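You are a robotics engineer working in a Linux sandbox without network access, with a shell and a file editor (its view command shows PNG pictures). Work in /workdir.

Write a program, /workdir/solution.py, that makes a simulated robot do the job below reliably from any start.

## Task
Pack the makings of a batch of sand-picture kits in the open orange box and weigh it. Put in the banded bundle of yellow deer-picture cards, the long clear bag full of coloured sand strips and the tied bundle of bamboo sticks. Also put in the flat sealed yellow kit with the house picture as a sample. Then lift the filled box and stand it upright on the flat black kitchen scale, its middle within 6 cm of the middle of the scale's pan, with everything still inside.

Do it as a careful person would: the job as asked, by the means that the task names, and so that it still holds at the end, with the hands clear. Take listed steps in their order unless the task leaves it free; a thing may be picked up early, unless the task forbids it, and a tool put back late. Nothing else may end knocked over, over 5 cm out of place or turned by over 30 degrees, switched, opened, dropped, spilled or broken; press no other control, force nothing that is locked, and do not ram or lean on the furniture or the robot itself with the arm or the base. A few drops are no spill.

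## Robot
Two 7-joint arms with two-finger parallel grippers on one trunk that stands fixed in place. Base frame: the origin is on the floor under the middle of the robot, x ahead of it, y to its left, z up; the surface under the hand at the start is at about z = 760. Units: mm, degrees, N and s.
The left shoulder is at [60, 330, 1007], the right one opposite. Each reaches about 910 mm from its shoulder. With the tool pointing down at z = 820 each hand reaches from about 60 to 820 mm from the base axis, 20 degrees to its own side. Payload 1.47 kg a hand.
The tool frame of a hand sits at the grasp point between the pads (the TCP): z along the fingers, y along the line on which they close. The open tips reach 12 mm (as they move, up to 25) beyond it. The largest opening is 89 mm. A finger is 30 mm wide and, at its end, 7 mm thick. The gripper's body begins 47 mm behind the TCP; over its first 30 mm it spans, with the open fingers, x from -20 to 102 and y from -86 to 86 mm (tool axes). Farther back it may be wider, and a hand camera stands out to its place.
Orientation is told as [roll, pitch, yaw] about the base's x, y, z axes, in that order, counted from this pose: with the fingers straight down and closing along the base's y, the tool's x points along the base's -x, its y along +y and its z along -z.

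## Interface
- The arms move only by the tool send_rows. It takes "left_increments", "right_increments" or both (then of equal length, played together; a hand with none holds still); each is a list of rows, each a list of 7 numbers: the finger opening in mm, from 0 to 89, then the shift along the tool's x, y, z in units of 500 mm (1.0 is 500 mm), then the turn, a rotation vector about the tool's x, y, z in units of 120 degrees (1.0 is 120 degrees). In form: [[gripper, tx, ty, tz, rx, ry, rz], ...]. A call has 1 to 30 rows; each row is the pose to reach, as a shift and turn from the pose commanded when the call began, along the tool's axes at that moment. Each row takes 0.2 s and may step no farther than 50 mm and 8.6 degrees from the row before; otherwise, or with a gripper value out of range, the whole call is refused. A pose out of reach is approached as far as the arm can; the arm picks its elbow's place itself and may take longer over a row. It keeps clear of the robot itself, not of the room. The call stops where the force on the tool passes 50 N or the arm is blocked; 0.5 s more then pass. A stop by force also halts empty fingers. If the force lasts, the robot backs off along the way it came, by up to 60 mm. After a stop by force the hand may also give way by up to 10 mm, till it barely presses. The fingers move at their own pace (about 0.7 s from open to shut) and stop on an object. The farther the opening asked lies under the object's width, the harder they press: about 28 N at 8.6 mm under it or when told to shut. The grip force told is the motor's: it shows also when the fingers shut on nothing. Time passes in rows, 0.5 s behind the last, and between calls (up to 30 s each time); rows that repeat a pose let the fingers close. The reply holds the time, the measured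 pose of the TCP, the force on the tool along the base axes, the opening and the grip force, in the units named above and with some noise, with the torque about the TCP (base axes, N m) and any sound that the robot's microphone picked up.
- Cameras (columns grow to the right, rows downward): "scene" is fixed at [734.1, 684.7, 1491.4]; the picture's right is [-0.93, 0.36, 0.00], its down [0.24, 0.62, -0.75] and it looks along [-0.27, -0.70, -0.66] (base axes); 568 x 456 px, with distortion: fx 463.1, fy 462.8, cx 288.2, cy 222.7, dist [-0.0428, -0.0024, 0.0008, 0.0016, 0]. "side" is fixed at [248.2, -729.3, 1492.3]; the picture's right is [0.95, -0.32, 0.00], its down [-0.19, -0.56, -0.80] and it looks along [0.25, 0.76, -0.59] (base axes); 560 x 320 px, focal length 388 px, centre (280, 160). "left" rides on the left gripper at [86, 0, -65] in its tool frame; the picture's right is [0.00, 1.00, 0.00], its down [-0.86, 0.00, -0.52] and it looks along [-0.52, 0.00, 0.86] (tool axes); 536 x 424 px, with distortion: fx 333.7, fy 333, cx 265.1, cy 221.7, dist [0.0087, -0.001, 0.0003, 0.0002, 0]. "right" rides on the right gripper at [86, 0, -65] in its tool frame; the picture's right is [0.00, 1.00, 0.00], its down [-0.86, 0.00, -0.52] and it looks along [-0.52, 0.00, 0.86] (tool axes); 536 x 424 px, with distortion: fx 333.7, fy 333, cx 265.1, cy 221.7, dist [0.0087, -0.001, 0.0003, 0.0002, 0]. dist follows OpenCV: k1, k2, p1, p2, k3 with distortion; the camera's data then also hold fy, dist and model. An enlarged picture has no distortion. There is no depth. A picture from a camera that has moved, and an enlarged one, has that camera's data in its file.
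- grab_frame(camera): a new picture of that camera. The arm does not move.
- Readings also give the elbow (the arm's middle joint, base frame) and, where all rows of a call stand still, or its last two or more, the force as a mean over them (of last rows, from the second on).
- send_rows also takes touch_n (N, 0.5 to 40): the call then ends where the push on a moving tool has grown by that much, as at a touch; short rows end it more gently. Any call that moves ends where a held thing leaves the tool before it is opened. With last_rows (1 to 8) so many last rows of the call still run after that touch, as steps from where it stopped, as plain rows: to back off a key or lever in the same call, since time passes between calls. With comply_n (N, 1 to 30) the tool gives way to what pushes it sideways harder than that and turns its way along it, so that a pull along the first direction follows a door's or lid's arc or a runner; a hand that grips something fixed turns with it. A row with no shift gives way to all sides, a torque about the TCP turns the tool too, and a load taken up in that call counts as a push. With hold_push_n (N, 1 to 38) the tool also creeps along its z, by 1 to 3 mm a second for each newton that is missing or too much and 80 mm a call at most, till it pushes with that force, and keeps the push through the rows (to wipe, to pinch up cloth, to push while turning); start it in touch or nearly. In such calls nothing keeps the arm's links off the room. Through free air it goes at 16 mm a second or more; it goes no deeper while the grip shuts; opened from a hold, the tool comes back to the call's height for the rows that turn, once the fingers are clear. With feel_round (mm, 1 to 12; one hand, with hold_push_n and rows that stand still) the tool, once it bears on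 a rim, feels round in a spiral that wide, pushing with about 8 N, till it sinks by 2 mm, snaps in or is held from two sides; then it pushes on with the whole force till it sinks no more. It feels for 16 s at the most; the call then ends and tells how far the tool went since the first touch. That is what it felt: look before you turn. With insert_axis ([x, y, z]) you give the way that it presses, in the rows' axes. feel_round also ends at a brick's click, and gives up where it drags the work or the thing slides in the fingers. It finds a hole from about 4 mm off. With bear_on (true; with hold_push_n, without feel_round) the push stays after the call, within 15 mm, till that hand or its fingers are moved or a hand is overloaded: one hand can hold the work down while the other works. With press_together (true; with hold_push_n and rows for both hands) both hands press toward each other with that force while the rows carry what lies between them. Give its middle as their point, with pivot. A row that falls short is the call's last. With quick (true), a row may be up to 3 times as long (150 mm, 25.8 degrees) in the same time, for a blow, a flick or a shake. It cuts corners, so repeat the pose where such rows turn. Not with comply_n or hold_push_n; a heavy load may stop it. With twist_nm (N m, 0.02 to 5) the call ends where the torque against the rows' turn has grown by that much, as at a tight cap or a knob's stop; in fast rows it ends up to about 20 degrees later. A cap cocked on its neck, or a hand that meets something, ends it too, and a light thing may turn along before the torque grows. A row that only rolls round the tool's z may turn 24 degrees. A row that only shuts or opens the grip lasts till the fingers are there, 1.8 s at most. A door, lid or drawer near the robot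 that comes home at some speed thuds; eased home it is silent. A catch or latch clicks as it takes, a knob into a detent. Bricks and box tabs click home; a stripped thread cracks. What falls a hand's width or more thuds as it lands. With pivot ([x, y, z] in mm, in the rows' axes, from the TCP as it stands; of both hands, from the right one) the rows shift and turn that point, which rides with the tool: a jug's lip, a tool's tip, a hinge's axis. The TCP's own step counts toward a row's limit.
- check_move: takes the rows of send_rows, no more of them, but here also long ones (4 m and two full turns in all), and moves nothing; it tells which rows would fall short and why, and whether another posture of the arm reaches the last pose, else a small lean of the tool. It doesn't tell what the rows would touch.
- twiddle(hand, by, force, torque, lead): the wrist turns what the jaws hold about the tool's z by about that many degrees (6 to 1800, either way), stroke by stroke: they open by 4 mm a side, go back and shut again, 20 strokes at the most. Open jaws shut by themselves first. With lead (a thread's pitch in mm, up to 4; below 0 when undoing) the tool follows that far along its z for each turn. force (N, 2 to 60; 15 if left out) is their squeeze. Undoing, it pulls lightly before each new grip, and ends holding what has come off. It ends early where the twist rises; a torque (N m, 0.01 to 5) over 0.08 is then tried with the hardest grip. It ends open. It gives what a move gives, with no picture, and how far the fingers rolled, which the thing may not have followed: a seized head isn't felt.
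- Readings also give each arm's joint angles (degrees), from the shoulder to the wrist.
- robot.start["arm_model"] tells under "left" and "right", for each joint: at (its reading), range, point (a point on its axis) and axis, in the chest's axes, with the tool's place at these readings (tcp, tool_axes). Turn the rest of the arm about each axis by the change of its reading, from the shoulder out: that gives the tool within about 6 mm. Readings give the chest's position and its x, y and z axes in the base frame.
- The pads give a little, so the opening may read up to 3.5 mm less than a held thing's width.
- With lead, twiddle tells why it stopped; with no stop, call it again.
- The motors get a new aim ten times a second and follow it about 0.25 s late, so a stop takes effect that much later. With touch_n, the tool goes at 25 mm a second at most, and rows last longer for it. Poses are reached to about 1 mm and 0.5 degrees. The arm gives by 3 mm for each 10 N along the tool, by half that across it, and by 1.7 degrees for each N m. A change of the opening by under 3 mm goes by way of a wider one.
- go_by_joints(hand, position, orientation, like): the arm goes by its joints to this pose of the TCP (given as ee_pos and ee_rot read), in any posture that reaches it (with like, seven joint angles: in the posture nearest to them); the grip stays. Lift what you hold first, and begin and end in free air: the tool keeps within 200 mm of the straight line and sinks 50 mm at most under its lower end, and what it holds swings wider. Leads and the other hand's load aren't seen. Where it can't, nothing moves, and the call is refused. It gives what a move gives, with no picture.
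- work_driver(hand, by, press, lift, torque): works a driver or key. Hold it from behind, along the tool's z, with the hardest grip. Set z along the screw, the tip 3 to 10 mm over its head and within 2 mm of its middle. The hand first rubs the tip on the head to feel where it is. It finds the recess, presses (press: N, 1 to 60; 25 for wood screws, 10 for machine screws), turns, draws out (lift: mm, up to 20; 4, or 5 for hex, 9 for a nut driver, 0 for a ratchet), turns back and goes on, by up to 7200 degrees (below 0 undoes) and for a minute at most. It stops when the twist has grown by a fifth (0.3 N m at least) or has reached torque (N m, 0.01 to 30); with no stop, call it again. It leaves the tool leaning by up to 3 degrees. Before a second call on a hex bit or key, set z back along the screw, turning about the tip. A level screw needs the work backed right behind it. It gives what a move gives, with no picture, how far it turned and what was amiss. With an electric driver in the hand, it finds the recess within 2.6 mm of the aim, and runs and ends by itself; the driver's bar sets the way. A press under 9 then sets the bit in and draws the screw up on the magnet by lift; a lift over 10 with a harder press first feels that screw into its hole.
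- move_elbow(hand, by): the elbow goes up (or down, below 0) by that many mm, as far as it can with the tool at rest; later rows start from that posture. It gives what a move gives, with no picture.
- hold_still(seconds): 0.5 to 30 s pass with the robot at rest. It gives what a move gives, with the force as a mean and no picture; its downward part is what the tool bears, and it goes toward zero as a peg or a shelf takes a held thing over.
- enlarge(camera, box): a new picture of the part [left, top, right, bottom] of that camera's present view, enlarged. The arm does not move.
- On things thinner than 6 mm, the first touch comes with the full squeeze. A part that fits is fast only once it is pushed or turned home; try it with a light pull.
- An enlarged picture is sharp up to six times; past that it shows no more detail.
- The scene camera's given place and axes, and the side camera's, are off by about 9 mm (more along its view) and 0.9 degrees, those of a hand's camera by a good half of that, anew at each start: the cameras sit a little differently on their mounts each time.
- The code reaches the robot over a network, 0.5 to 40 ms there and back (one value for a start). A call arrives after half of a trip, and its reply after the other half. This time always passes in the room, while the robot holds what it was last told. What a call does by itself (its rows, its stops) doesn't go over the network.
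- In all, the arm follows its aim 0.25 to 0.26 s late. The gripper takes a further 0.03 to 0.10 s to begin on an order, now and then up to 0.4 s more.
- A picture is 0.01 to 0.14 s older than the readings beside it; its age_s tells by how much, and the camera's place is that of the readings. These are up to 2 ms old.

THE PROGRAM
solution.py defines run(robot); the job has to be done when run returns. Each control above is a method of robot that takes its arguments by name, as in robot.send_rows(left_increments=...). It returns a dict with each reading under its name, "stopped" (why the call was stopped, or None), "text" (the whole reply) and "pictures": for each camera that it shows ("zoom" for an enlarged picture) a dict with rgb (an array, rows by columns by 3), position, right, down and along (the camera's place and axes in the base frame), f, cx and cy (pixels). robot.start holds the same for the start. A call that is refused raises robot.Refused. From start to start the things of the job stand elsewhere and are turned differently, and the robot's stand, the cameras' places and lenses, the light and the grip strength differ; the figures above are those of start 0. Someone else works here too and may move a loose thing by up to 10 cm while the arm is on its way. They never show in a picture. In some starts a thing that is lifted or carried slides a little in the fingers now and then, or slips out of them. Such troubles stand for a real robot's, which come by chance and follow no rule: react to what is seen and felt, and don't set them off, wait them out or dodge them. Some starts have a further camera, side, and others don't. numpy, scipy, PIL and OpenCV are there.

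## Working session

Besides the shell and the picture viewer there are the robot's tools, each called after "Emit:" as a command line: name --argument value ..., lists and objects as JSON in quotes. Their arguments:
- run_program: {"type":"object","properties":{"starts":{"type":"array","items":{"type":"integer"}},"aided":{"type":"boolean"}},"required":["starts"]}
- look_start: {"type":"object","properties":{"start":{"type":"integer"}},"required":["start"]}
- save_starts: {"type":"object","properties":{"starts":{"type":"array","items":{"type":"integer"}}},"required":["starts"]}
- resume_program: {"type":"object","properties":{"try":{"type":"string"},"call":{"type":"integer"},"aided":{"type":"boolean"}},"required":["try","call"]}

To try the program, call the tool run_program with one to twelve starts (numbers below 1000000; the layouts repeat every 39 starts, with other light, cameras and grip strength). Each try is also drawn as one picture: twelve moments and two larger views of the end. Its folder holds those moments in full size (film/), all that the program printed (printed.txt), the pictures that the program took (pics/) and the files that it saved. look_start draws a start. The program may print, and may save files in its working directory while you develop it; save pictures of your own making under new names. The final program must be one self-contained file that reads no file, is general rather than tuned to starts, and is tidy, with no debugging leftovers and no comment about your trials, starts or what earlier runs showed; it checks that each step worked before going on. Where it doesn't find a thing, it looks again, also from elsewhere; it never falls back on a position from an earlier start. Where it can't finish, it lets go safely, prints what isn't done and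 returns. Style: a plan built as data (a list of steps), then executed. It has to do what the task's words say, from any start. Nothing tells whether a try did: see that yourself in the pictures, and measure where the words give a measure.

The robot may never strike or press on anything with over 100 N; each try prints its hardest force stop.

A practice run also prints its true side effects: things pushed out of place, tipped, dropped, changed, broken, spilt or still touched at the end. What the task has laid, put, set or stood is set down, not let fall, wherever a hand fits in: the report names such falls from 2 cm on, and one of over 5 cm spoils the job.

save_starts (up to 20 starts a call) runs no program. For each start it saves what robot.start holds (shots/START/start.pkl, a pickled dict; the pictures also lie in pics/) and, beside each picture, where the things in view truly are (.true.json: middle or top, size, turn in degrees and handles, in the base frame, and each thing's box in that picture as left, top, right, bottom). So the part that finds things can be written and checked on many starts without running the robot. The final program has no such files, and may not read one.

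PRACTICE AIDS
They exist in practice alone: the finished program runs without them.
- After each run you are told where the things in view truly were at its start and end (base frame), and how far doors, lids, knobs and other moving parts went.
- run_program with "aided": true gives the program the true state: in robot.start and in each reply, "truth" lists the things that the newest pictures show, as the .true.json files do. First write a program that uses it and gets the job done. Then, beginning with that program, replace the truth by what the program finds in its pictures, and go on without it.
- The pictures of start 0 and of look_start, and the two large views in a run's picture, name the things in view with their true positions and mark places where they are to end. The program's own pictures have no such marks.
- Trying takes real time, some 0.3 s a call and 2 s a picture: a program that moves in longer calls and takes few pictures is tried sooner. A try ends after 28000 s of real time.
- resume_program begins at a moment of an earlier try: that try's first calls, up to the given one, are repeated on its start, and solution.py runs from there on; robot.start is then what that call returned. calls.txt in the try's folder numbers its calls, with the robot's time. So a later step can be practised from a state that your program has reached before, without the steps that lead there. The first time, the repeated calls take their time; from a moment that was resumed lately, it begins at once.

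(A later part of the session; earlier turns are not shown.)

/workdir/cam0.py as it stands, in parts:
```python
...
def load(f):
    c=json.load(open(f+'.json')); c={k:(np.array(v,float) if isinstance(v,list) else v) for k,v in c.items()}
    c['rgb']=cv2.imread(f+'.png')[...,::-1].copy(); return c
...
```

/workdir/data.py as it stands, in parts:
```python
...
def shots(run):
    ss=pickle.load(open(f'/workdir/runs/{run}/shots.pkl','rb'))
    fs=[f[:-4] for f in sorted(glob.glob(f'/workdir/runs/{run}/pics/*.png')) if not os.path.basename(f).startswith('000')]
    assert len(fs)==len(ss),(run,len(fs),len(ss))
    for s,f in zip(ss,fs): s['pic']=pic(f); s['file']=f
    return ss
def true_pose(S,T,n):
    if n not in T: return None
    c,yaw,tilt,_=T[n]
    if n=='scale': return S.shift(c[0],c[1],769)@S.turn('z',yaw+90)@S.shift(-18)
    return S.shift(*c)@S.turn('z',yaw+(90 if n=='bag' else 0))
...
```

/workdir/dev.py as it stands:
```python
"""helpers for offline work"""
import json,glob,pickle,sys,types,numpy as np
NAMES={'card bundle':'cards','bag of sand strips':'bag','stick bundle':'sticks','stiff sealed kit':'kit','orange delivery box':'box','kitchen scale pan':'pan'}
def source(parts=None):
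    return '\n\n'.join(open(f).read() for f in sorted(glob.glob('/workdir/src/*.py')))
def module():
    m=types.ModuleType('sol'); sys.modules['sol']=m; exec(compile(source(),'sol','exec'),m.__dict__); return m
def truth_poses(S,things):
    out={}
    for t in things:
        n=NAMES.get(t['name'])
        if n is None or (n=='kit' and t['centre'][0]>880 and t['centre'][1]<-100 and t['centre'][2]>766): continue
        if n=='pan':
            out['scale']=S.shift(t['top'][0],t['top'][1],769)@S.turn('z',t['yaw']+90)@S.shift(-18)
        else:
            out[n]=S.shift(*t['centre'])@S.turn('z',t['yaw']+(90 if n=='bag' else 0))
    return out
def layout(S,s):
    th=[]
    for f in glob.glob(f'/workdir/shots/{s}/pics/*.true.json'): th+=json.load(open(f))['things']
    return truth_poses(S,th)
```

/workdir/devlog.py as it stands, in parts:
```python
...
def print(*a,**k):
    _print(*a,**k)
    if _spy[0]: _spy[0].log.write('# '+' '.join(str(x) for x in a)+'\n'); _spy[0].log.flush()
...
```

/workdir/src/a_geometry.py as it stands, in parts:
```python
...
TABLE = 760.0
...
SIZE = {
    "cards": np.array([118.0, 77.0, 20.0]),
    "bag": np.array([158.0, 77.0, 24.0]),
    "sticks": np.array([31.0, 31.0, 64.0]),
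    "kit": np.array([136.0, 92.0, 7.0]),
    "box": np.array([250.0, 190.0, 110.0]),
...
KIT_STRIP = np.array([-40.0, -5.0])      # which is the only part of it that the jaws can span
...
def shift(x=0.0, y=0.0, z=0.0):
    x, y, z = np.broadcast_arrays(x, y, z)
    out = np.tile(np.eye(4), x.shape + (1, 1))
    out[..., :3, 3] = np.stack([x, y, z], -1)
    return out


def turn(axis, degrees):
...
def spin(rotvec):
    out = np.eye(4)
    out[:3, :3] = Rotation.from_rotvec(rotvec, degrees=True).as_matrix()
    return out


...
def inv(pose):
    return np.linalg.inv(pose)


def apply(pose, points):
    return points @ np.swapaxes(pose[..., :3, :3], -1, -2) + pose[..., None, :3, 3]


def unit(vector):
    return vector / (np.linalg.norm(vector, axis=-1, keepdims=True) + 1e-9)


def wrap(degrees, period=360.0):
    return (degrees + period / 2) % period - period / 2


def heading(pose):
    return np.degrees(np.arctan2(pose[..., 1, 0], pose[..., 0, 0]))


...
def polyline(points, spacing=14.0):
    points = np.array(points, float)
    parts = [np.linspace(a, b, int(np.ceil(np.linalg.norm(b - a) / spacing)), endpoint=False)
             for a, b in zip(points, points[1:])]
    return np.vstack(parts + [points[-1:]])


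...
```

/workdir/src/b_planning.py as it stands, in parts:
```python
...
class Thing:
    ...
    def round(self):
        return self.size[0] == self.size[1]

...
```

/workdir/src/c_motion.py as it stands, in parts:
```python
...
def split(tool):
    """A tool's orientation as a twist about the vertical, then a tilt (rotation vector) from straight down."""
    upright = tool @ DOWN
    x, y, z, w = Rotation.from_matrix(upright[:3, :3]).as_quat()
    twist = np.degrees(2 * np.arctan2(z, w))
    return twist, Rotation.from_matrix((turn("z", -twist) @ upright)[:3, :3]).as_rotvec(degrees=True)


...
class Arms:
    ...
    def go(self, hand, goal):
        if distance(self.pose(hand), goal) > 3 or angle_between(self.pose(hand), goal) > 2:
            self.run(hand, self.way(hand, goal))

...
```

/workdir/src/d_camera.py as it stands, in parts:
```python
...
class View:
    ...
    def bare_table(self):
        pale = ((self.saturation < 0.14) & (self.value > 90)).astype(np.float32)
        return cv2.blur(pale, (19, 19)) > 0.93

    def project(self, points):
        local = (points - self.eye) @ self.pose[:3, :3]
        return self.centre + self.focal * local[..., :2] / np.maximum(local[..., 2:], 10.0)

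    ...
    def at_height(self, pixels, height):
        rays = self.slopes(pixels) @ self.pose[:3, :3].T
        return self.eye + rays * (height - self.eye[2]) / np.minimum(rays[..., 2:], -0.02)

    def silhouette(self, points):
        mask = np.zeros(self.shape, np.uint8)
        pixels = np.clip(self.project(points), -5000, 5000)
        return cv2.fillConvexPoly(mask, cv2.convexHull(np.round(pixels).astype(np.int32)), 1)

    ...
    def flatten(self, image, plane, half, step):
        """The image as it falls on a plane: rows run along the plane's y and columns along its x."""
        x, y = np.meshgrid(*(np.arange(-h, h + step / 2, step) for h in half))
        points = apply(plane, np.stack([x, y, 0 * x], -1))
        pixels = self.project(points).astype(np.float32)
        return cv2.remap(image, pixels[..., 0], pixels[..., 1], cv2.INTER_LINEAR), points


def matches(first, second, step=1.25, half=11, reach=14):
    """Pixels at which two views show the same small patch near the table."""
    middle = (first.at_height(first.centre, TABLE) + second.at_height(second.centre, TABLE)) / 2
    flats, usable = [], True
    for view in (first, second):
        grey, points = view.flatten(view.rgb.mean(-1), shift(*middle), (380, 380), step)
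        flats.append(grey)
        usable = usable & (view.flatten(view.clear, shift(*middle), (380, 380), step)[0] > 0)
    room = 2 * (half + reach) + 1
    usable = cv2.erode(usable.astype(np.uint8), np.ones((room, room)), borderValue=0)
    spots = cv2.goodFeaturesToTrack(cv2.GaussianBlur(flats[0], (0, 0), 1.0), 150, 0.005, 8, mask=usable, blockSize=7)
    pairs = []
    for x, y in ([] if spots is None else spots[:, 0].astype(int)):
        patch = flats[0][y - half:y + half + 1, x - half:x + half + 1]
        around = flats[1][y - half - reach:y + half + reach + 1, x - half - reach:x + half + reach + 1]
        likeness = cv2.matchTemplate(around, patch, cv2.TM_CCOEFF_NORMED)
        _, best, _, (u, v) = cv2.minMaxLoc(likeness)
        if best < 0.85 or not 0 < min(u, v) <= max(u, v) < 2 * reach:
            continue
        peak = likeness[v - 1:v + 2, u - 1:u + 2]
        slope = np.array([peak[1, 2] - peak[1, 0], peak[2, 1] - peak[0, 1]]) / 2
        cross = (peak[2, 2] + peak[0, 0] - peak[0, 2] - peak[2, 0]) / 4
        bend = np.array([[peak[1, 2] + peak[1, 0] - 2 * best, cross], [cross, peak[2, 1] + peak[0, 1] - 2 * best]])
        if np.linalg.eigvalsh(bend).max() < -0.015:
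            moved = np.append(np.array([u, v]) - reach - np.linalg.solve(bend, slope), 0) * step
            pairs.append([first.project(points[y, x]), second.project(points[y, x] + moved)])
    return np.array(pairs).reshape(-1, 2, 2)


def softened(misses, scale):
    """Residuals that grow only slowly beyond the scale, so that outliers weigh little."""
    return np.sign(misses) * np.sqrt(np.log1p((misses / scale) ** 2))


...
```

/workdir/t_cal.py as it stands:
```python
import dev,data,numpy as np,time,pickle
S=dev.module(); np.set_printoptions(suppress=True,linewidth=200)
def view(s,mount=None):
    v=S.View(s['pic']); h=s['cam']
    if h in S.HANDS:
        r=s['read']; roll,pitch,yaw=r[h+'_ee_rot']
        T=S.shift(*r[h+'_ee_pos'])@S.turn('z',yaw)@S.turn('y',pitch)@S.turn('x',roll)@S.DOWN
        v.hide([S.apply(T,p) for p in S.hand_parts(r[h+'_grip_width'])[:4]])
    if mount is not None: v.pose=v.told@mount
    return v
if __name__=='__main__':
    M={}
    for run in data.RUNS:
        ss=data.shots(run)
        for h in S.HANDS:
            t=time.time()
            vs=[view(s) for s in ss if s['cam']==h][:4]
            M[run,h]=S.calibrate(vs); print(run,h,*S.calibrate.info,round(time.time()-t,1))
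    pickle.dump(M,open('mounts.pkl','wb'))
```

View /workdir/v/a.png

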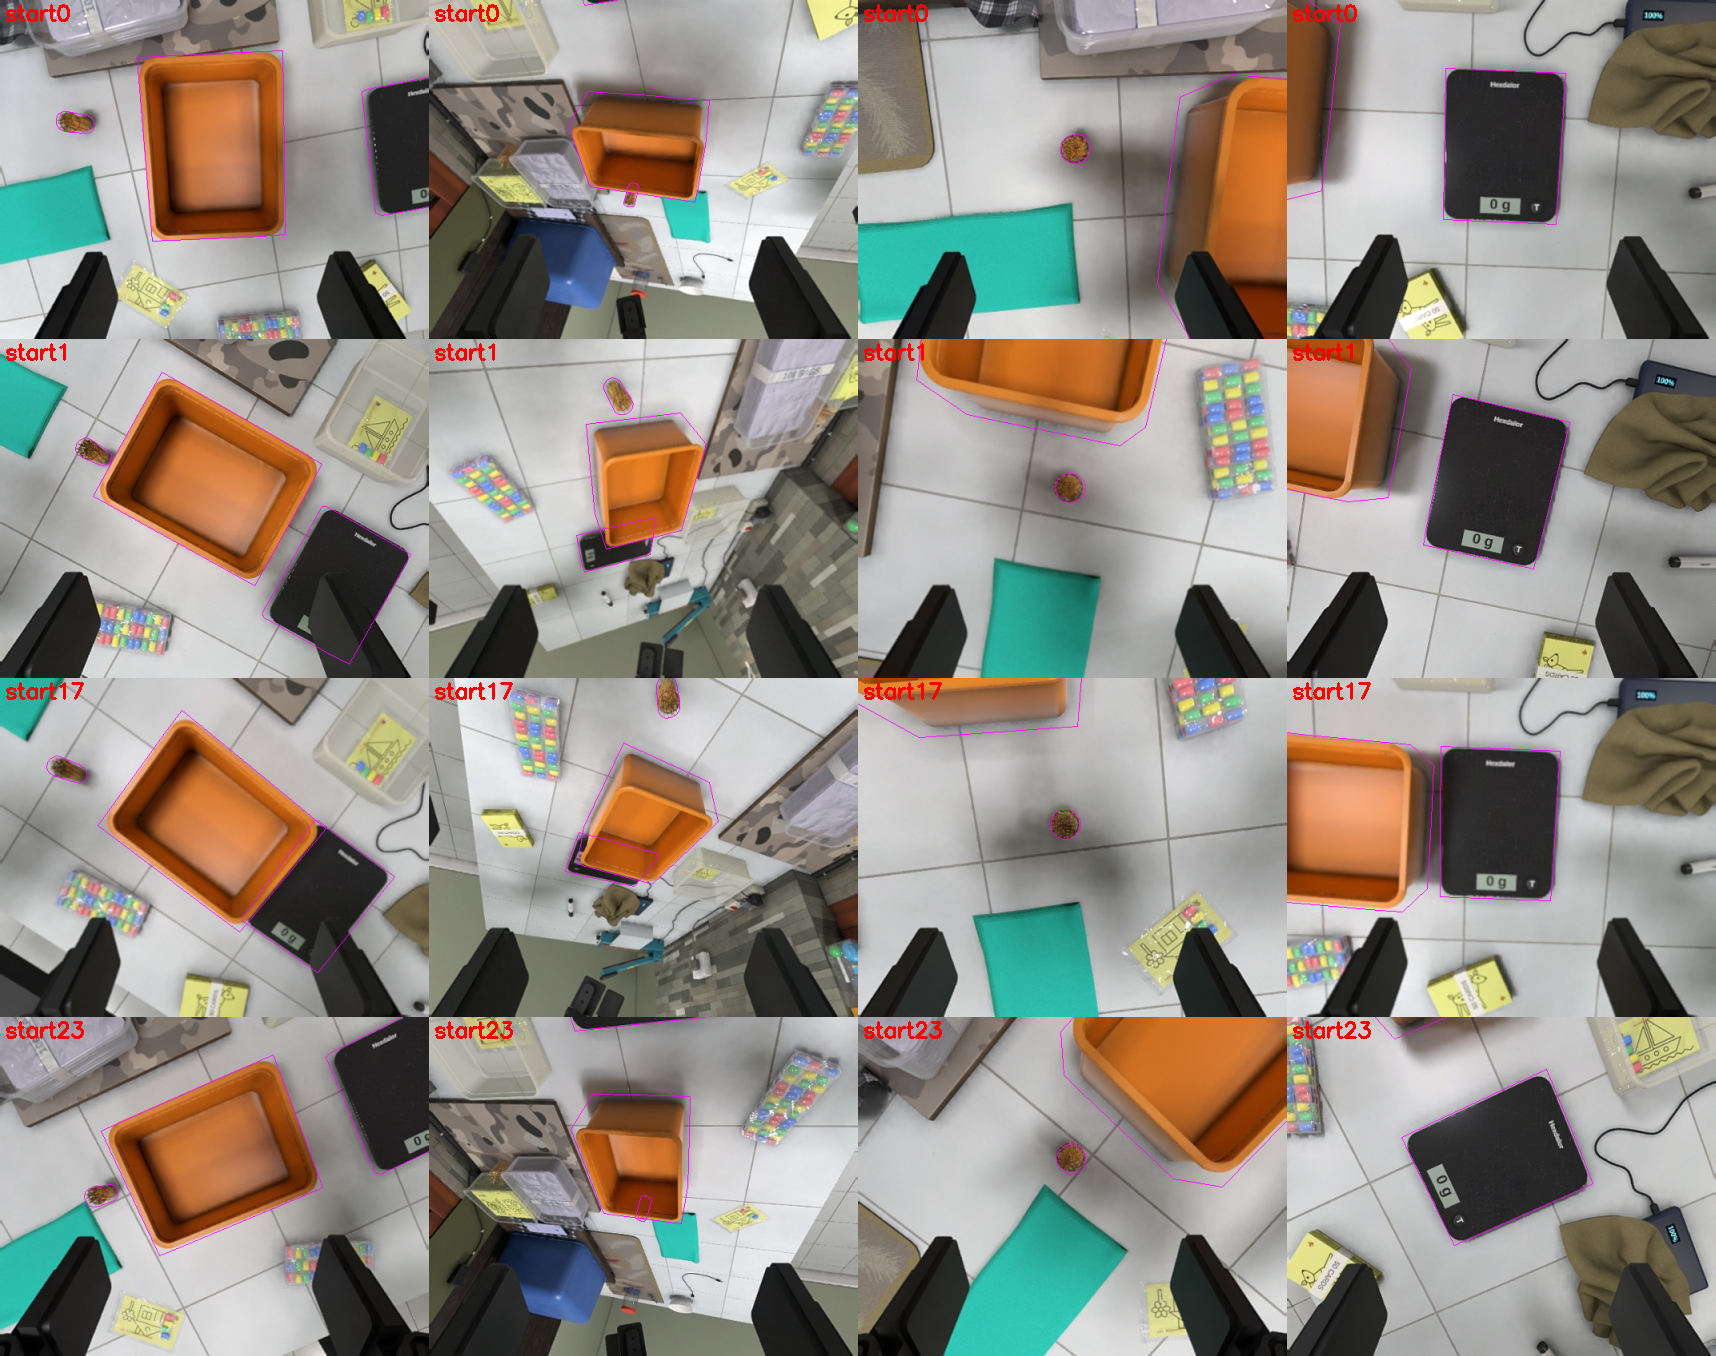

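```bash
cd /workdir && python3 - <<'EOF'
import json,glob
seen={}
for f in glob.glob('shots/0/pics/*.true.json'):
    for t in json.load(open(f))['things']: seen[t['name']+str(t.get('centre',''))]=t
for k,t in seen.items(): print(t['name'],t.get('centre') or t.get('top'),t.get('size'),t.get('yaw'))
EOF
cat > src/e_finding.py <<'EOF'
# ---------------------------------------------------------------- finding the things

WORKSPACE = np.array([[230.0, -560.0], [940.0, 600.0]])
HOUSE = [[(-31, 5), (-6, 29), (25, 4), (-28, 4)], [(19, 4), (19, -29), (-28, -29)],
         [(-23.6, -29), (-23.6, -7.6), (-11.6, -7.6), (-11.6, -29)],
         [(-4, -5), (12.4, -5), (12.4, -19), (-4, -19), (-4, -5)]]


def ring(length, width, radius, z, trust=1.0, x=0.0):
    """A level rectangle with round corners, as rows of x, y, z and how well this edge shows."""
    angles = np.radians(np.add.outer([0, 90, 180, 270], [0, 22.5, 45, 67.5, 90]))
    signs = np.array([[1, 1], [-1, 1], [-1, -1], [1, -1]])[:, None]
    flat = signs * [length / 2 - radius, width / 2 - radius] + radius * np.stack([np.cos(angles), np.sin(angles)], -1)
    return np.column_stack([flat.reshape(-1, 2) + [x, 0], np.full((20, 2), [z, trust])])


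SHAPE = {                                # the coloured part of each thing
    "cards": np.vstack([ring(117.5, 77, 1, 10), ring(117, 76, 1, -7, 0.3)]),
    "bag": np.vstack([ring(150, 67, 3, 9), ring(148, 66, 3, -7, 0.3)]),
    "sticks": np.vstack([ring(30, 30, 15, 29), ring(24, 24, 12, -29)]),
    "kit": ring(117, 76, 1, -1.5, x=-3.6),
    "box": np.vstack([ring(250, 190, 22, 54), ring(250, 190, 22, 47), ring(222, 162, 20, -50, 0.1)]),
    "scale": np.vstack([ring(220, 170, 14, 8), ring(218, 168, 14, -6)]),
}


def hues(view, low, high, saturation, value=40):
    return ((view.hue - low) % 360 < (high - low) % 360) & (view.saturation > saturation) & (view.value > value)


def pods(view):
    return hues(view, 335, 6, 0.25, 80) | hues(view, 100, 155, 0.22, 70) | hues(view, 205, 240, 0.25, 90)


def disc(radius):
    return cv2.getStructuringElement(cv2.MORPH_ELLIPSE, (2 * max(round(radius), 1) + 1,) * 2)


def colour_mask(view, name):
    if name == "box":
        return hues(view, 10, 31, 0.45, 55)
    if name == "scale":
        return (view.value < 80) & (view.saturation < 0.3)
    if name == "sticks":
        return hues(view, 24, 42, 0.35)
    if name == "bag":
        return pods(view)
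    return hues(view, 49, 75, 0.18 if name == "kit" else 0.22, 70)


@dataclass
class Blob:
    """A patch of a thing's colour in a view, with the points of its convex outline that are real edge."""
    view: View
    hull: np.ndarray
    edge: np.ndarray


def along(polygon):
    """Points a pixel apart round a polygon, and the index of the side that each lies on."""
    closed = np.vstack([polygon, polygon[:1]])
    ends = np.concatenate([[0], np.cumsum(np.linalg.norm(np.diff(closed, axis=0), axis=1))])
    at = np.arange(0, ends[-1], max(1.0, ends[-1] / 3000))
    points = np.column_stack([np.interp(at, ends, closed[:, 0]), np.interp(at, ends, closed[:, 1])])
    return points, np.searchsorted(ends, at, "right") - 1


def sample(image, pixels):
    """The image at these pixels; 0 outside it."""
    x, y = np.round(pixels).astype(int).T
    inside = (x >= 0) & (y >= 0) & (x < image.shape[1]) & (y < image.shape[0])
    return np.where(inside, image[y * inside, x * inside], 0)


def blobs(view, name, hidden):
    """Patches in the view that may be this thing, as far as colour, size and place go."""
    per_mm = view.focal / np.linalg.norm(view.at_height(view.centre, TABLE + 20) - view.eye)
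    clear = view.clear & ~hidden
    mask = colour_mask(view, name).astype(np.uint8) & clear
    if name == "bag":
        mask &= ~cv2.dilate(cv2.morphologyEx(mask, cv2.MORPH_OPEN, disc(17 * per_mm)), disc(4)) & 1
    mask = cv2.morphologyEx(mask, cv2.MORPH_OPEN, disc(4 * per_mm if name in ("scale", "box") else 1))
    gap = {"cards": 14, "bag": 9}.get(name, 2)
    count, labels = cv2.connectedComponents(cv2.dilate(mask, disc(gap * per_mm)))
    if name == "bag":
        mask |= hues(view, 42, 56, 0.42, 90) & (labels > 0)
    away = cv2.distanceTransform(1 - mask, cv2.DIST_L2, 3)
    open_ground = cv2.erode(clear, disc(2))
    found = []
    for label in range(1, count):
        pixels = cv2.findNonZero(mask & (labels == label))
        if len(pixels) < 40:
            continue
        hull = cv2.convexHull(pixels)[:, 0].astype(float)
        flat = view.at_height(hull, TABLE + SIZE[name][2] * 0.7)[:, :2]
        share = cv2.contourArea(flat.astype(np.float32)) / np.prod(SIZE[name][:2])
        if not 0.25 < share < (8 if name == "sticks" else 3.5) or np.any(np.abs(flat.mean(0) - WORKSPACE.mean(0)) > np.diff(WORKSPACE, axis=0) / 2):
            continue
        edge = along(hull)[0]
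        edge = edge[(sample(open_ground, edge) > 0) & (sample(away, edge) < (7 * per_mm if name == "bag" else 2))]
        if len(edge) > 20:
            found.append(Blob(view, hull, edge))
    return found


def shape_outline(view, name, pose):
    """The outline that a thing at this pose would have: corners, and how well each side shows."""
    pixels = view.project(apply(pose, SHAPE[name][:, :3]))
    order = cv2.convexHull(pixels.astype(np.float32), returnPoints=False)[:, 0]
    trust = SHAPE[name][order, 3]
    return pixels[order], np.minimum(trust, np.roll(trust, -1))


def edge_misses(blob, name, pose, every=1):
    """How many pixels each edge point lies outside that outline, and the trust in the side it is at."""
    polygon, trust = shape_outline(blob.view, name, pose)
    normals = unit((np.roll(polygon, -1, 0) - polygon)[:, ::-1] * [1, -1])
    beyond = blob.edge[::every] @ normals.T - np.sum(polygon * normals, -1) + 0.4
    return beyond.max(-1), trust[beyond.argmax(-1)]


def settle(name, seen, start, free=False):
    """The pose near start that best fits the blobs; it keeps its height and slant unless free."""
    def pose(p):
        p = np.concatenate([p, np.zeros(6 - len(p))])
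        return shift(*(start[:3, 3] + p[[0, 1, 3]])) @ spin(p[[4, 5, 2]]) @ shift(*-start[:3, 3]) @ start

    def misses(p, scale):
        parts = [edge_misses(blob, name, pose(p), 1 + len(blob.edge) // 120) for blob in seen]
        return np.concatenate([softened(miss, scale) * np.sqrt(trust) for miss, trust in parts] + [p / 30 / scale])

    p = np.zeros(6 if free else 3)
    for scale in (12.0, 3.0, 1.2):
        p = least_squares(lambda q: misses(q - 100, scale), p + 100, diff_step=5e-4, ftol=1e-3, max_nfev=25).x - 100
    return pose(p)


def agreement(blob, name, pose):
    """The shares of the whole outline and of its visible part that the blob bears out, less any excess."""
    view = blob.view
    miss, trust = edge_misses(blob, name, pose)
    per_mm = view.focal / np.linalg.norm(pose[:3, 3] - view.eye)
    slack = 1.0 + per_mm * {"bag": 2.5, "sticks": 3.0}.get(name, 1.2)
    borne = np.sum(trust * (np.abs(miss) < slack)) - 2 * np.sum(trust * (miss > 2.5 * slack))
    polygon, sides = shape_outline(view, name, pose)
    points, side = along(polygon)
    return borne / sides[side].sum(), borne / (np.sum(sides[side] * sample(view.clear, points)) + 10)


def guesses(blob, name, level):
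    """Rough poses for a thing that rests at this level and shows as the blob, perhaps only in part."""
    size = SIZE[name]
    if name == "sticks":
        flat = blob.view.at_height(blob.hull, level + size[2] / 2)
        return [shift(*(flat.min(0) + flat.max(0)) / 2)]
    flat = blob.view.at_height(blob.edge, level + size[2] * 0.85)[:, :2]
    middle, extent, angle = cv2.minAreaRect(flat.astype(np.float32))
    poses = []
    for quarter in (0, 1):
        spare = (np.ptp(SHAPE[name][:, :2], axis=0) - np.roll(extent, quarter)) / 2
        offsets = [[0.0] if abs(s) < 6 else [-s, s] for s in spare]
        poses += [shift(*middle, level + size[2] / 2) @ turn("z", angle + 90 * quarter) @ shift(x, y)
                  for x in offsets[0] for y in offsets[1]]
    return poses


def patch(view, image, pose, half):
    """The mean of an image over a rectangle on a plane, and None if the rectangle is mostly hidden."""
    clear = view.flatten(view.clear, pose, half, 1.5)[0] > 0
    return view.flatten(image.astype(np.float32), pose, half, 1.5)[0][clear].mean() if clear.mean() > 0.4 else None


def house_contrast(view, pose):
    """How much darker than beside them the kit is where the lines of the house picture belong."""
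    lines = np.vstack([polyline(line, 2.0) for line in HOUSE])
    face = view.flatten(view.value, pose @ shift(z=-1.5), (50, 40), 0.5)[0]
    ridges = cv2.morphologyEx(face, cv2.MORPH_BLACKHAT, disc(7)) / (np.median(face) + 1)
    spots = (lines + [50, 40]) / 0.5
    return max(np.median(sample(ridges, spots + [x, y])) for x in range(-4, 5) for y in range(-4, 5))


def recognise(view, name, pose):
    """The pose the right way round, if what lies there bears this thing's marks; else None."""
    ways = [pose, pose @ shift(2 * SHAPE[name][:, 0].mean()) @ turn("z", 180)]
    top = shift(z=SIZE[name][2] / 2)
    if name == "kit":
        contrasts = [house_contrast(view, way) for way in ways]
        recognise.info=contrasts
        best = ways[int(np.argmax(contrasts))]
        strip = patch(view, pods(view), best @ shift(*KIT_STRIP) @ top, (8, 26))
        return best if max(contrasts) > max(0.05, 2 * min(contrasts)) and (strip is None or strip > 0.15) else None
    if name == "scale":
        lights = [patch(view, view.value > 100, way @ shift(-87) @ top, (7, 20)) or 0.0 for way in ways]
        return ways[int(np.argmax(lights))] if max(lights) > min(lights) + 0.4 else None
    if name == "cards":
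        band = patch(view, colour_mask(view, name), pose @ top, (6, 30))
        return pose if band is not None and band < 0.3 else None
    if name == "bag":
        return pose if (patch(view, pods(view), pose @ top, (70, 30)) or 0.0) > 0.2 else None
    return pose


def spot(view, name, hidden, prior=None, level=TABLE):
    """A thing that rests level, from one view: its pose, and the shares of its outline that were seen."""
    best = None
    for blob in blobs(view, name, hidden):
        starts = guesses(blob, name, level)
        starts.sort(key=lambda pose: np.mean(np.abs(softened(edge_misses(blob, name, pose)[0], 5.0))))
        for start in ([] if prior is None else [prior]) + starts[:3]:
            pose = settle(name, [blob], start)
            whole, visible = agreement(blob, name, pose)
            if visible > 0.4 and (best is None or whole > best[1] + 0.05):
                pose = recognise(view, name, pose)
                best = best if pose is None else (pose, whole, visible)
            if visible > 0.85:
                break
    return best
EOF
git status >/dev/null 2>&1; mv src/e_job.py src/f_job.py
cat > t_find.py <<'EOF'
import dev,data,numpy as np,cv2,sys,pickle,time
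from t_cal import S,view
from multiprocessing import Pool
M=pickle.load(open('mounts.pkl','rb'))
names=sys.argv[1].split(',') if len(sys.argv)>1 else list(S.SIZE)
def one(run):
    out=[]
    for s in data.shots(run):
        v=view(s,M[run,s['cam']]); tag=s.get('tag') or 'survey'
        for name in names:
            P=data.true_pose(S,s['truth'],name)
            hidden=np.zeros_like(v.clear)
            if name!='box':
                hidden=cv2.dilate(v.silhouette(S.apply(data.true_pose(S,s['truth'],'box'),S.SHAPE['box'][:,:3])),S.disc(3))
            pts,_=S.along(S.shape_outline(v,name,P)[0]); vis=S.sample(v.clear&~hidden,pts).mean()
            t=time.time(); r=S.spot(v,name,hidden,P@S.shift(1,1) if tag=='hover '+name else None); t=time.time()-t
            if r is None: out.append((run,s['file'][-9:],name,tag,vis,None,None,None,t)); continue
            d=S.inv(P)@r[0]; per=360 if name in('kit','scale') else 180
            e=np.r_[d[:2,3],0 if name=='sticks' else S.wrap(S.heading(d),per)]
            out.append((run,s['file'][-9:],name,tag,vis,e,r[1],r[2],t))
    return out
if __name__=='__main__':
    R=sum(Pool(2).map(one,data.RUNS[:-1]),[])
    pickle.dump(R,open('find.pkl','wb'))
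    for name in names:
        rs=[r for r in R if r[2]==name]
        print(name,'time',np.mean([r[8] for r in rs]).round(2),'well visible',sum(r[4]>.9 for r in rs),'missed',[(r[0][9:],r[1],r[3]) for r in rs if r[4]>.9 and r[5] is None][:12])
        for lab,sel in (('whole>.7',lambda r:r[6]>.7),('.5-.7',lambda r:.5<r[6]<=.7),('<.5',lambda r:r[6]<=.5),('inspect',lambda r:r[3] in('inspect '+name,name)),('hover/watch',lambda r:r[3]==('watch' if name=='box' else 'hover '+name))):
            q=[r for r in rs if r[5] is not None and sel(r)]
            if not q: continue
            E=np.array([r[5] for r in q]); d=np.hypot(E[:,0],E[:,1])
            print('   ',lab,len(q),'median',np.median(E,0).round(1),'d50/90/max',np.percentile(d,[50,90,100]).round(1),'yaw',np.percentile(np.abs(E[:,2]),[50,90,100]).round(1),'whole/vis min',min(r[6] for r in q).round(2),min(r[7] for r in q).round(2), [(r[0][9:],r[1]) for r,x in zip(q,d) if x>6][:4])
EOF
OMP_NUM_THREADS=1 python3 t_find.py
```

```text
card bundle [384.0, -177.0, 770.0] [118.0, 77.0, 20.0] 28.0
orange delivery box [711.0, 66.0, 815.0] [250.0, 190.0, 110.0] -8.0
bag of sand strips [351.0, 45.0, 772.0] [77.0, 158.0, 24.0] -4.0
stick bundle [794.0, 278.0, 792.0] [31.0, 31.0, 64.0] 36.0
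stiff sealed kit [462.0, 237.0, 764.0] [136.0, 92.0, 7.0] 46.0
kitchen scale pan [668.0, -290.0, 778.0] [146.0, 140.0] -90.0
cards time 0.07 well visible 57 missed [('1', '032_right', 'hover cards')]
    whole>.7 39 median [ 0.6 -0.9  0.5] d50/90/max [1.7 3.  3.8] yaw [0.5 1.2 2.1] whole/vis min 0.71 0.67 []
    .5-.7 24 median [ 1.1 -0.5  0.5] d50/90/max [1.9 3.7 4.1] yaw [0.5 1.2 1.7] whole/vis min 0.51 0.5 []
    <.5 18 median [ 1.1 -0.3 -0.1] d50/90/max [2.2 4.5 8.4] yaw [0.6 1.7 2.3] whole/vis min 0.11 0.45 [('5', '/036_left')]
    inspect 9 median [ 0.5 -0.8  0.5] d50/90/max [1.5 2.5 3. ] yaw [0.5 0.9 0.9] whole/vis min 0.6 0.59 []
    hover/watch 8 median [ 0.5 -0.5  0.2] d50/90/max [1.8 2.6 3.8] yaw [0.3 0.7 0.9] whole/vis min 0.42 0.55 []
bag time 0.05 well visible 76 missed []
    whole>.7 64 median [ 0.2 -0.6  0.9] d50/90/max [ 1.6  4.4 11.2] yaw [0.9 1.3 1.7] whole/vis min 0.7 0.66 [('0', '/009_left')]
    .5-.7 31 median [ 0.6 -1.   0.8] d50/90/max [ 2.3  5.8 15.9] yaw [1.1 2.1 3.4] whole/vis min 0.5 0.48 [('17', '/011_left'), ('23', '/011_left'), ('29', '059_right')]
    <.5 30 median [-0.2  0.6  0.3] d50/90/max [ 4.1  7.6 53.2] yaw [1.4 3.3 5.4] whole/vis min 0.2 0.41 [('0', '034_right'), ('13', '/004_left'), ('17', '035_right'), ('20', '061_right')]
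    inspect 9 median [ 0.2 -0.8  1.1] d50/90/max [1.4 2.1 3.1] yaw [1.1 1.5 1.6] whole/vis min 0.67 0.65 []
    hover/watch 8 median [-0.3 -0.4  0.6] d50/90/max [ 1.6 17.2 45.1] yaw [0.7 1.2 1.3] whole/vis min 0.2 0.42 [('27', '/039_left')]
sticks time 0.01 well visible 68 missed []
    whole>.7 61 median [-0.2  0.2  0. ] d50/90/max [3.9 6.2 8.4] yaw [0. 0. 0.] whole/vis min 0.7 0.63 [('23', '/004_left'), ('23', '/011_left'), ('29', '/004_left'), ('29', '/011_left')]
    .5-.7 15 median [-0.4 -0.8  0. ] d50/90/max [  2.7 417.5 796.5] yaw [0. 0. 0.] whole/vis min 0.53 0.48 [('17', '035_right'), ('20', '/062_left'), ('23', '/034_left'), ('23', '/055_left')]
    <.5 17 median [-0.6 -0.4  0. ] d50/90/max [  1.7 638.8 810.1] yaw [0. 0. 0.] whole/vis min 0.19 0.47 [('1', '024_right'), ('20', '024_right'), ('23', '016_right')]
    inspect 10 median [ 0.3 -0.8  0. ] d50/90/max [1.5 2.7 3.9] yaw [0. 0. 0.] whole/vis min 0.88 0.81 []
    hover/watch 10 median [-0.3 -0.5  0. ] d50/90/max [1.7 3.3 4.6] yaw [0. 0. 0.] whole/vis min 0.65 0.62 []
kit time 0.05 well visible 59 missed [('0', '034_right', 'watch'), ('0', '055_right', 'watch'), ('1', '/043_left', 'hover bag'), ('17', '061_right', 'watch'), ('23', '035_right', 'watch'), ('23', '056_right', 'watch'), ('27', '/033_left', 'box'), ('27', '034_right', 'watch')]
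    whole>.7 60 median [-1.  -0.2 -0. ] d50/90/max [1.2 2.8 3.3] yaw [0.2 0.4 0.5] whole/vis min 0.7 0.82 []
    .5-.7 16 median [-0.9  0.4  0.2] d50/90/max [2.2 4.5 5.4] yaw [0.3 0.7 1. ] whole/vis min 0.51 0.75 []
    <.5 5 median [-0.3 -2.2  0. ] d50/90/max [2.4 4.4 5.4] yaw [0.8 1.3 1.4] whole/vis min 0.22 0.48 []
    inspect 6 median [-0.5  0.  -0.1] d50/90/max [0.8 1.9 2.6] yaw [0.2 0.4 0.5] whole/vis min 0.98 0.96 []
    hover/watch 6 median [ 0.1  0.  -0.2] d50/90/max [1.1 2.6 3.1] yaw [0.2 0.4 0.5] whole/vis min 0.55 0.83 []
box time 0.02 well visible 49 missed []
    whole>.7 47 median [ 0.2  0.6 -0.1] d50/90/max [ 2.4  4.6 10.9] yaw [0.3 0.7 1.8] whole/vis min 0.7 0.69 [('1', '/036_left'), ('32', '/004_left'), ('32', '/037_left')]
    .5-.7 4 median [ 1.4 -1.8  0.2] d50/90/max [3.  3.3 3.3] yaw [0.3 0.5 0.5] whole/vis min 0.53 0.51 []
    <.5 39 median [-0.1 -0.3  0.1] d50/90/max [ 3.   6.  48.5] yaw [ 0.6  3.2 89.9] whole/vis min 0.03 0.44 [('0', '/043_left'), ('1', '024_right'), ('23', '/009_left'), ('29', '063_right')]
    inspect 15 median [ 0.4  0.5 -0.1] d50/90/max [1.5 2.5 2.5] yaw [0.3 0.6 0.7] whole/vis min 0.88 0.87 []
    hover/watch 15 median [ 1.  -0.5  0.2] d50/90/max [ 2.9  6.  10.9] yaw [0.4 1.5 1.8] whole/vis min 0.53 0.51 [('1', '/036_left'), ('32', '/037_left')]
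scale time 0.03 well visible 35 missed [('0', '016_right', 'survey'), ('0', '019_right', 'survey'), ('0', '024_right', 'survey'), ('1', '016_right', 'survey'), ('1', '024_right', 'survey'), ('1', '055_right', 'scale'), ('13', '016_right', 'survey'), ('13', '024_right', 'survey'), ('13', '043_right', 'scale'), ('17', '019_right', 'survey'), ('17', '065_right', 'scale'), ('20', '019_right', 'survey')]
    whole>.7 8 median [ 0.8 -1.3 -0. ] d50/90/max [2.  3.6 3.7] yaw [0.2 0.2 0.2] whole/vis min 0.8 0.79 []
    .5-.7 5 median [0.2 0.6 0.1] d50/90/max [1.5 3.4 3.7] yaw [0.3 0.4 0.4] whole/vis min 0.51 0.55 []
    <.5 19 median [-1.5 -0.  -0.3] d50/90/max [  2.8 110.9 593.5] yaw [  0.6 108.1 180. ] whole/vis min 0.13 0.44 [('0', '/011_left'), ('32', '039_right')]
    inspect 5 median [ 0.8 -1.4 -0.1] d50/90/max [1.5 2.8 3.6] yaw [0.2 0.3 0.3] whole/vis min 0.56 0.55 []
```

```bash
cd /workdir && cat > t_m.py <<'EOF'
import dev,data,numpy as np,cv2,sys,pickle
from t_cal import S,view
M=pickle.load(open('mounts.pkl','rb'))
for run,h in (('014_start1','right'),('014_start23','left'),('014_start32','left'),('014_start0','left'),('014_start13','right')):
    ss=[s for s in data.shots(run) if s['cam']==h][:4]
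    vs=[view(s,M[run,h]) for s in ss]
    print(run,h,[ (s['pic']['age_s'],np.round(v.eye).astype(int).tolist()) for s,v in zip(ss,vs)])
    for i in range(4):
        for j in range(i+1,4):
            P=S.matches(vs[i],vs[j])
            if len(P)<3: print('  ',i,j,len(P)); continue
            a,b=vs[i].at_height(P[:,0],760)[:,:2],vs[j].at_height(P[:,1],760)[:,:2]
            par=(vs[j].at_height(P[:,1],761)[:,:2]-b)-(vs[i].at_height(P[:,0],761)[:,:2]-a)
            u=S.unit(par); d=b-a
            ac=d[:,1]*u[:,0]-d[:,0]*u[:,1]; al=(d*u).sum(1)
            bare=np.array([vs[i].bare_table[round(y),round(x)] for x,y in P[:,0]])
            print('  ',i,j,len(P),'par',np.median(np.linalg.norm(par,axis=1)).round(2),'across',np.percentile(ac,[10,50,90]).round(1),'bare along',np.sort(al[bare]).round(1)[::2])
EOF
OMP_NUM_THREADS=1 python3 t_m.py; cut -c1-150 runs/014_start23/log.txt | head -10
```

```text
014_start1 right [(0.021, [512, -137, 1308]), (0.029, [408, -153, 1175]), (0.038, [409, -153, 1176]), (0.016, [476, -197, 1233])]
   0 1 17 par 0.36 across [-0.5 -0.2 -0. ] bare along [-0.4  0.8]
   0 2 9 par 0.24 across [-2.4 -0.5  0.9] bare along [0.1 0.9 1.7]
   0 3 35 par 0.2 across [-0.2  0.   0.5] bare along [-1.4 -0.9 -0.8 -0.6 -0. ]
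   1 2 65 par 0.01 across [-0.8 -0.3  0.1] bare along [-3.6 -3.1 -3.1 -2.8 -2.2 -2.1 -1.7 -1.7 -1.6 -1.5 -1.  -0.8 -0.5 -0.3 -0.2 -0. ]
   1 3 19 par 0.26 across [-0.4  0.   0.3] bare along [-13.5  -0.1   1.1]
   2 3 25 par 0.24 across [-1.2  0.3  0.5] bare along [-3.5  0.4  0.9]
014_start23 left [(0.111, [505, 127, 1310]), (0.112, [406, 148, 1177]), (0.088, [408, 151, 1178]), (0.086, [476, 200, 1234])]
   0 1 13 par 0.25 across [-2.5 -1.  -0.2] bare along [-0.4  0.5]
   0 2 14 par 0.23 across [-1.3 -0.   1.2] bare along [-1.4  0.1  1.4]
   0 3 31 par 0.13 across [-1.4 -0.1  1.5] bare along [-1.7  0.8  0.8]
   1 2 98 par 0.01 across [-3.2 -0.1  0.3] bare along [-4.3 -2.4 -2.1 -0.7 -0.4 -0.2 -0.1 -0.   0.1]
   1 3 30 par 0.21 across [-1.4  0.1  0.9] bare along [-4.1  0.4  1.2]
   2 3 44 par 0.2 across [-0.4  0.4  0.7] bare along [-9.  -0.   0.1]
014_start32 left [(0.026, [503, 126, 1312]), (0.037, [407, 145, 1180]), (0.015, [413, 151, 1180]), (0.032, [479, 202, 1240])]
   0 1 20 par 0.28 across [-0.3 -0.1  0.1] bare along [-6.6  0.1  0.8]
   0 2 24 par 0.27 across [-0.6 -0.1  0.5] bare along [-6.3 -0.2  0.2]
   0 3 51 par 0.18 across [-0.3  0.   0.3] bare along [-1.5  0.   0.3]
   1 2 83 par 0.02 across [-1.4 -0.   0.3] bare along [-4.5 -0.1  0.   0.1  0.2  0.4  1.4  1.8  4.3  4.7  4.7]
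   1 3 31 par 0.23 across [-0.4 -0.1  0.2] bare along [-0.1  0.3  0.4]
   2 3 59 par 0.2 across [-0.2 -0.   0.4] bare along [-6.5 -0.3 -0.3  0.3]
014_start0 left [(0.047, [500, 120, 1311]), (0.024, [412, 144, 1176]), (0.045, [417, 160, 1179]), (0.032, [476, 212, 1236])]
   0 1 27 par 0.21 across [-0.2 -0.1  0.4] bare along [-0.7  0.1  0.2]
   0 2 24 par 0.19 across [-0.2 -0.   0.5] bare along [0.2]
   0 3 46 par 0.17 across [-0.4 -0.   0.4] bare along [0.1]
   1 2 65 par 0.04 across [-0.1 -0.   0.2] bare along [-0.4 -0.2]
   1 3 26 par 0.23 across [-0.3  0.   0.2] bare along [-0.3  0.1]
   2 3 31 par 0.19 across [-0.1  0.1  0.3] bare along [-0.1]
014_start13 right [(0.021, [507, -137, 1312]), (0.045, [407, -151, 1177]), (0.017, [407, -150, 1177]), (0.039, [476, -194, 1235])]
   0 1 39 par 0.25 across [-0.3  0.   0.4] bare along [-0.1]
   0 2 40 par 0.24 across [-0.4  0.3  0.5] bare along [-2.4  0.3]
   0 3 56 par 0.15 across [-1.  -0.2 -0. ] bare along [-0.2 -0.   0.2]
   1 2 120 par 0.0 across [-0.1  0.   0.8] bare along [-1.5 -1.1 -1.  -0.9 -0.8 -0.7 -0.3 -0.3 -0.3 -0.2 -0.2]
   1 3 42 par 0.22 across [-0.4 -0.3 -0.1] bare along [-0.1  1. ]
   2 3 36 par 0.22 across [-0.3  0.   0.2] bare along [-0.   0.5]
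1 send_ t3.0 r n12 [329.2,-480.9,1080.2] [0.1,0.1,-60.1] F[0.2,0.2,-0.5] w88.6 f0.1 q[24,-44,-35,126,-23,91,-122]
2 send_ t5.7 l n11 [554.2,168.3,1221.6] [-9.8,16.1,48.4] F[0.7,-0.4,0.7] w88.8 f0.1 q[44,27,-66,51,48,117,-127]
3 grab_ left
4 send_ t9.3 l n15 [389.9,187.6,1075.5] [-9.2,29.8,125.5] F[-0.5,0.7,-0.7] w88.8 f0.0 q[127,71,-142,143,64,88,-79]
5 grab_ left
6 send_ t13.8 l n16 [385.7,121.0,1075.5] [6.8,31.4,-141.0] F[0.0,0.1,0.0] w88.8 f0.1 q[100,112,-148,126,70,116,12]
7 grab_ left
8 send_ t16.2 l n9 [481.3,152.4,1136.8] [10.6,26.2,-101.6] F[0.0,0.0,0.6] w88.8 f0.0 q[83,89,-140,94,63,116,47]
9 grab_ left
10 send_ t22.2 l n27 [354.6,427.2,1090.3] [1.5,4.2,91.7] F[-0.9,0.6,0.2] w88.8 f0.0 q[103,41,-143,122,25,96,-134]
```

```bash
cd /workdir && python3 - <<'EOF'
s=open('src/d_camera.py').read()
s=s.replace("        flats.append(grey)\n","        flats.append(cv2.GaussianBlur(grey, (0, 0), 1.2) - cv2.GaussianBlur(grey, (0, 0), 6.0))\n")
s=s.replace("cv2.goodFeaturesToTrack(cv2.GaussianBlur(flats[0], (0, 0), 1.0), 150, 0.005, 8, mask=usable, blockSize=7)","cv2.goodFeaturesToTrack(flats[0], 150, 0.005, 8, mask=usable, blockSize=7)")
s=s.replace("        if np.linalg.eigvalsh(bend).max() < -0.015:\n","        sharpest, bluntest = np.linalg.eigvalsh(bend)\n        if bluntest < min(-0.015, 0.3 * sharpest):\n")
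open('src/d_camera.py','w').write(s)
EOF
OMP_NUM_THREADS=1 python3 t_cal.py | cut -c1-84
cat > t_e.py <<'EOF'
import pickle,numpy as np,sys
R=pickle.load(open('find.pkl','rb'))
for name in sys.argv[1:]:
  for run in sorted({r[0] for r in R}):
    o=f'{name} {run[4:]:8}'
    for h in('left','right'):
        E=np.array([r[5] for r in R if r[0]==run and r[2]==name and r[1].endswith(h) and r[5] is not None and r[6]>.7])
        if len(E): o+=f' {h} n{len(E)} mean {E.mean(0).round(1)} sd {E.std(0).round(1)}'
    print(o)
EOF
OMP_NUM_THREADS=1 python3 t_find.py kit,box | cut -c1-150; python3 t_e.py kit
```

```text
014_start0 left 213 24 0.18 0.17 [-3.   -6.49 -4.61 -0.16  0.18  0.11] [0.18 0.2  0.
014_start0 right 294 44 0.06 0.11 [-2.77 -0.27 -4.36  0.34 -0.2  -0.4 ] [0.14 0.17 0
014_start1 left 209 53 0.18 0.17 [-1.71 -4.5   0.75 -0.29  0.35  0.02] [0.22 0.25 0.
014_start1 right 155 52 0.62 0.34 [-0.11  3.96 -0.98  0.3   0.85 -0.43] [0.3  0.31 0
014_start13 left 243 68 0.15 0.15 [ 1.52  1.62  8.72  0.13 -0.06  0.03] [0.22 0.19 0
014_start13 right 54 16 0.26 0.12 [-0.08  5.77 -2.79 -0.95 -0.07 -0.05] [0.53 0.44 0
014_start17 left 279 40 0.19 0.2 [ 2.01 -4.35  5.64 -0.28 -0.06 -0.06] [0.14 0.19 0.
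014_start17 right 299 28 0.27 0.15 [-0.79 -3.75 -9.55  0.11  0.02 -0.18] [0.14 0.19 
014_start20 left 263 34 0.22 0.11 [ 5.14 -1.99 -9.63  0.08 -0.33 -0.24] [0.22 0.22 0
014_start20 right 255 34 0.12 0.12 [-1.7   4.88  7.05  0.06 -0.06 -0.18] [0.17 0.22 
014_start23 left 222 45 0.48 0.47 [-2.29  4.22 -2.18 -0.14  0.01  0.74] [0.22 0.26 0
014_start23 right 306 24 0.16 0.18 [-0.33 -1.71  8.84 -0.31  0.16  0.08] [0.18 0.23 
014_start27 left 182 31 0.25 0.15 [ 0.08  1.04  4.39 -0.87  0.38  0.12] [0.29 0.29 0
014_start27 right 292 36 0.17 0.11 [-1.14 -2.8   5.12 -0.13  0.22  0.41] [0.17 0.23 
014_start29 left 278 34 0.27 0.23 [  0.34   3.41 -10.14  -0.05   0.49   0.37] [0.21 
014_start29 right 287 23 0.6 0.14 [ 0.26 -2.9  -3.46  0.16  0.44 -0.15] [0.24 0.26 0
014_start32 left 243 64 0.15 0.17 [ 0.13  0.84 -6.24 -0.38 -0.81  0.18] [0.23 0.2  0
014_start32 right 334 25 0.24 0.15 [-0.75  1.82  8.91 -0.17  0.01  0.08] [0.21 0.17 
014_start5 left 286 58 0.19 0.14 [-2.51 -3.39  6.25 -0.08 -0.11 -0.03] [0.17 0.14 0.
014_start5 right 210 34 0.36 0.19 [  1.13  -0.8  -12.9    0.36  -0.29   0.09] [0.2  
009_start9 left 249 43 0.08 0.14 [ 0.94  1.93  3.21  0.52 -0.25  0.06] [0.21 0.16 0.
009_start9 right 265 25 0.28 0.15 [ 0.81  2.2  -5.05  0.34  0.51  0.25] [0.16 0.19 0
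kit time 0.05 well visible 59 missed [('0', '034_right', 'watch'), ('0', '055_right', 'watch'), ('1', '/043_left', 'hover bag'), ('17', '061_right', '
    whole>.7 60 median [-1.  -0.2 -0. ] d50/90/max [1.3 2.9 3.3] yaw [0.2 0.4 0.5] whole/vis min 0.7 0.82 []
    .5-.7 16 median [-1.   0.4  0.2] d50/90/max [2.6 4.8 6. ] yaw [0.3 0.7 1.1] whole/vis min 0.51 0.75 []
    <.5 5 median [-0.6 -1.9 -0. ] d50/90/max [2.4 4.1 5.1] yaw [0.8 1.4 1.4] whole/vis min 0.22 0.49 []
    inspect 6 median [-0.6  0.  -0.1] d50/90/max [0.9 1.9 2.5] yaw [0.2 0.3 0.4] whole/vis min 0.98 0.96 []
    hover/watch 6 median [-0.2  0.4 -0.1] d50/90/max [1.3 2.4 3. ] yaw [0.2 0.4 0.5] whole/vis min 0.56 0.83 []
box time 0.02 well visible 49 missed []
    whole>.7 47 median [ 0.2  0.6 -0.1] d50/90/max [ 2.2  4.7 10.8] yaw [0.3 0.7 1.9] whole/vis min 0.71 0.69 [('1', '/036_left'), ('32', '/004_left')
    .5-.7 4 median [ 1.3 -1.4  0.3] d50/90/max [2.5 2.9 3.1] yaw [0.3 0.5 0.6] whole/vis min 0.52 0.5 []
    <.5 38 median [-0.1  0.5  0.1] d50/90/max [ 3.1  5.8 48.4] yaw [ 0.6  2.3 89.5] whole/vis min 0.03 0.44 [('0', '/043_left'), ('1', '024_right'), (
    inspect 15 median [ 0.3  0.6 -0.1] d50/90/max [1.4 2.4 2.5] yaw [0.3 0.6 0.7] whole/vis min 0.92 0.91 []
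    hover/watch 15 median [ 0.5 -0.4  0.1] d50/90/max [ 2.8  6.2 10.8] yaw [0.4 1.5 1.9] whole/vis min 0.52 0.5 [('1', '/036_left'), ('32', '/037_left
kit start0   left n8 mean [-0.2  0.3 -0.2] sd [0.3 0.5 0.1]
kit start1   left n1 mean [0.3 0.5 0. ] sd [0. 0. 0.]
kit start13  left n5 mean [-1.  -0.1  0.2] sd [0.1 0.2 0.1] right n2 mean [-1.2  0.1  0.3] sd [0.3 0.2 0.1]
kit start17  left n5 mean [-0.2 -0.4  0.1] sd [0.4 0.1 0.1]
kit start20  left n6 mean [-1.3 -0.4 -0.2] sd [0.5 0.3 0.1] right n1 mean [-0.6  0.4 -0.2] sd [0. 0. 0.]
kit start23  left n6 mean [-0.6 -1.7 -0.3] sd [1.3 1.2 0.1]
kit start27  left n4 mean [-0.7  0.1 -0.2] sd [0.1 0.2 0.3]
kit start29  left n6 mean [-1.6 -1.  -0.4] sd [0.4 0.3 0.1]
kit start32  left n6 mean [-1.4  2.   0.1] sd [0.1 1.  0.1] right n3 mean [-1.   2.8  0.2] sd [0.3 0.3 0.2]
kit start5   left n6 mean [-2.2 -0.6  0.1] sd [0.5 0.3 0.1] right n1 mean [2.1 0.7 0.2] sd [0. 0. 0.]
```

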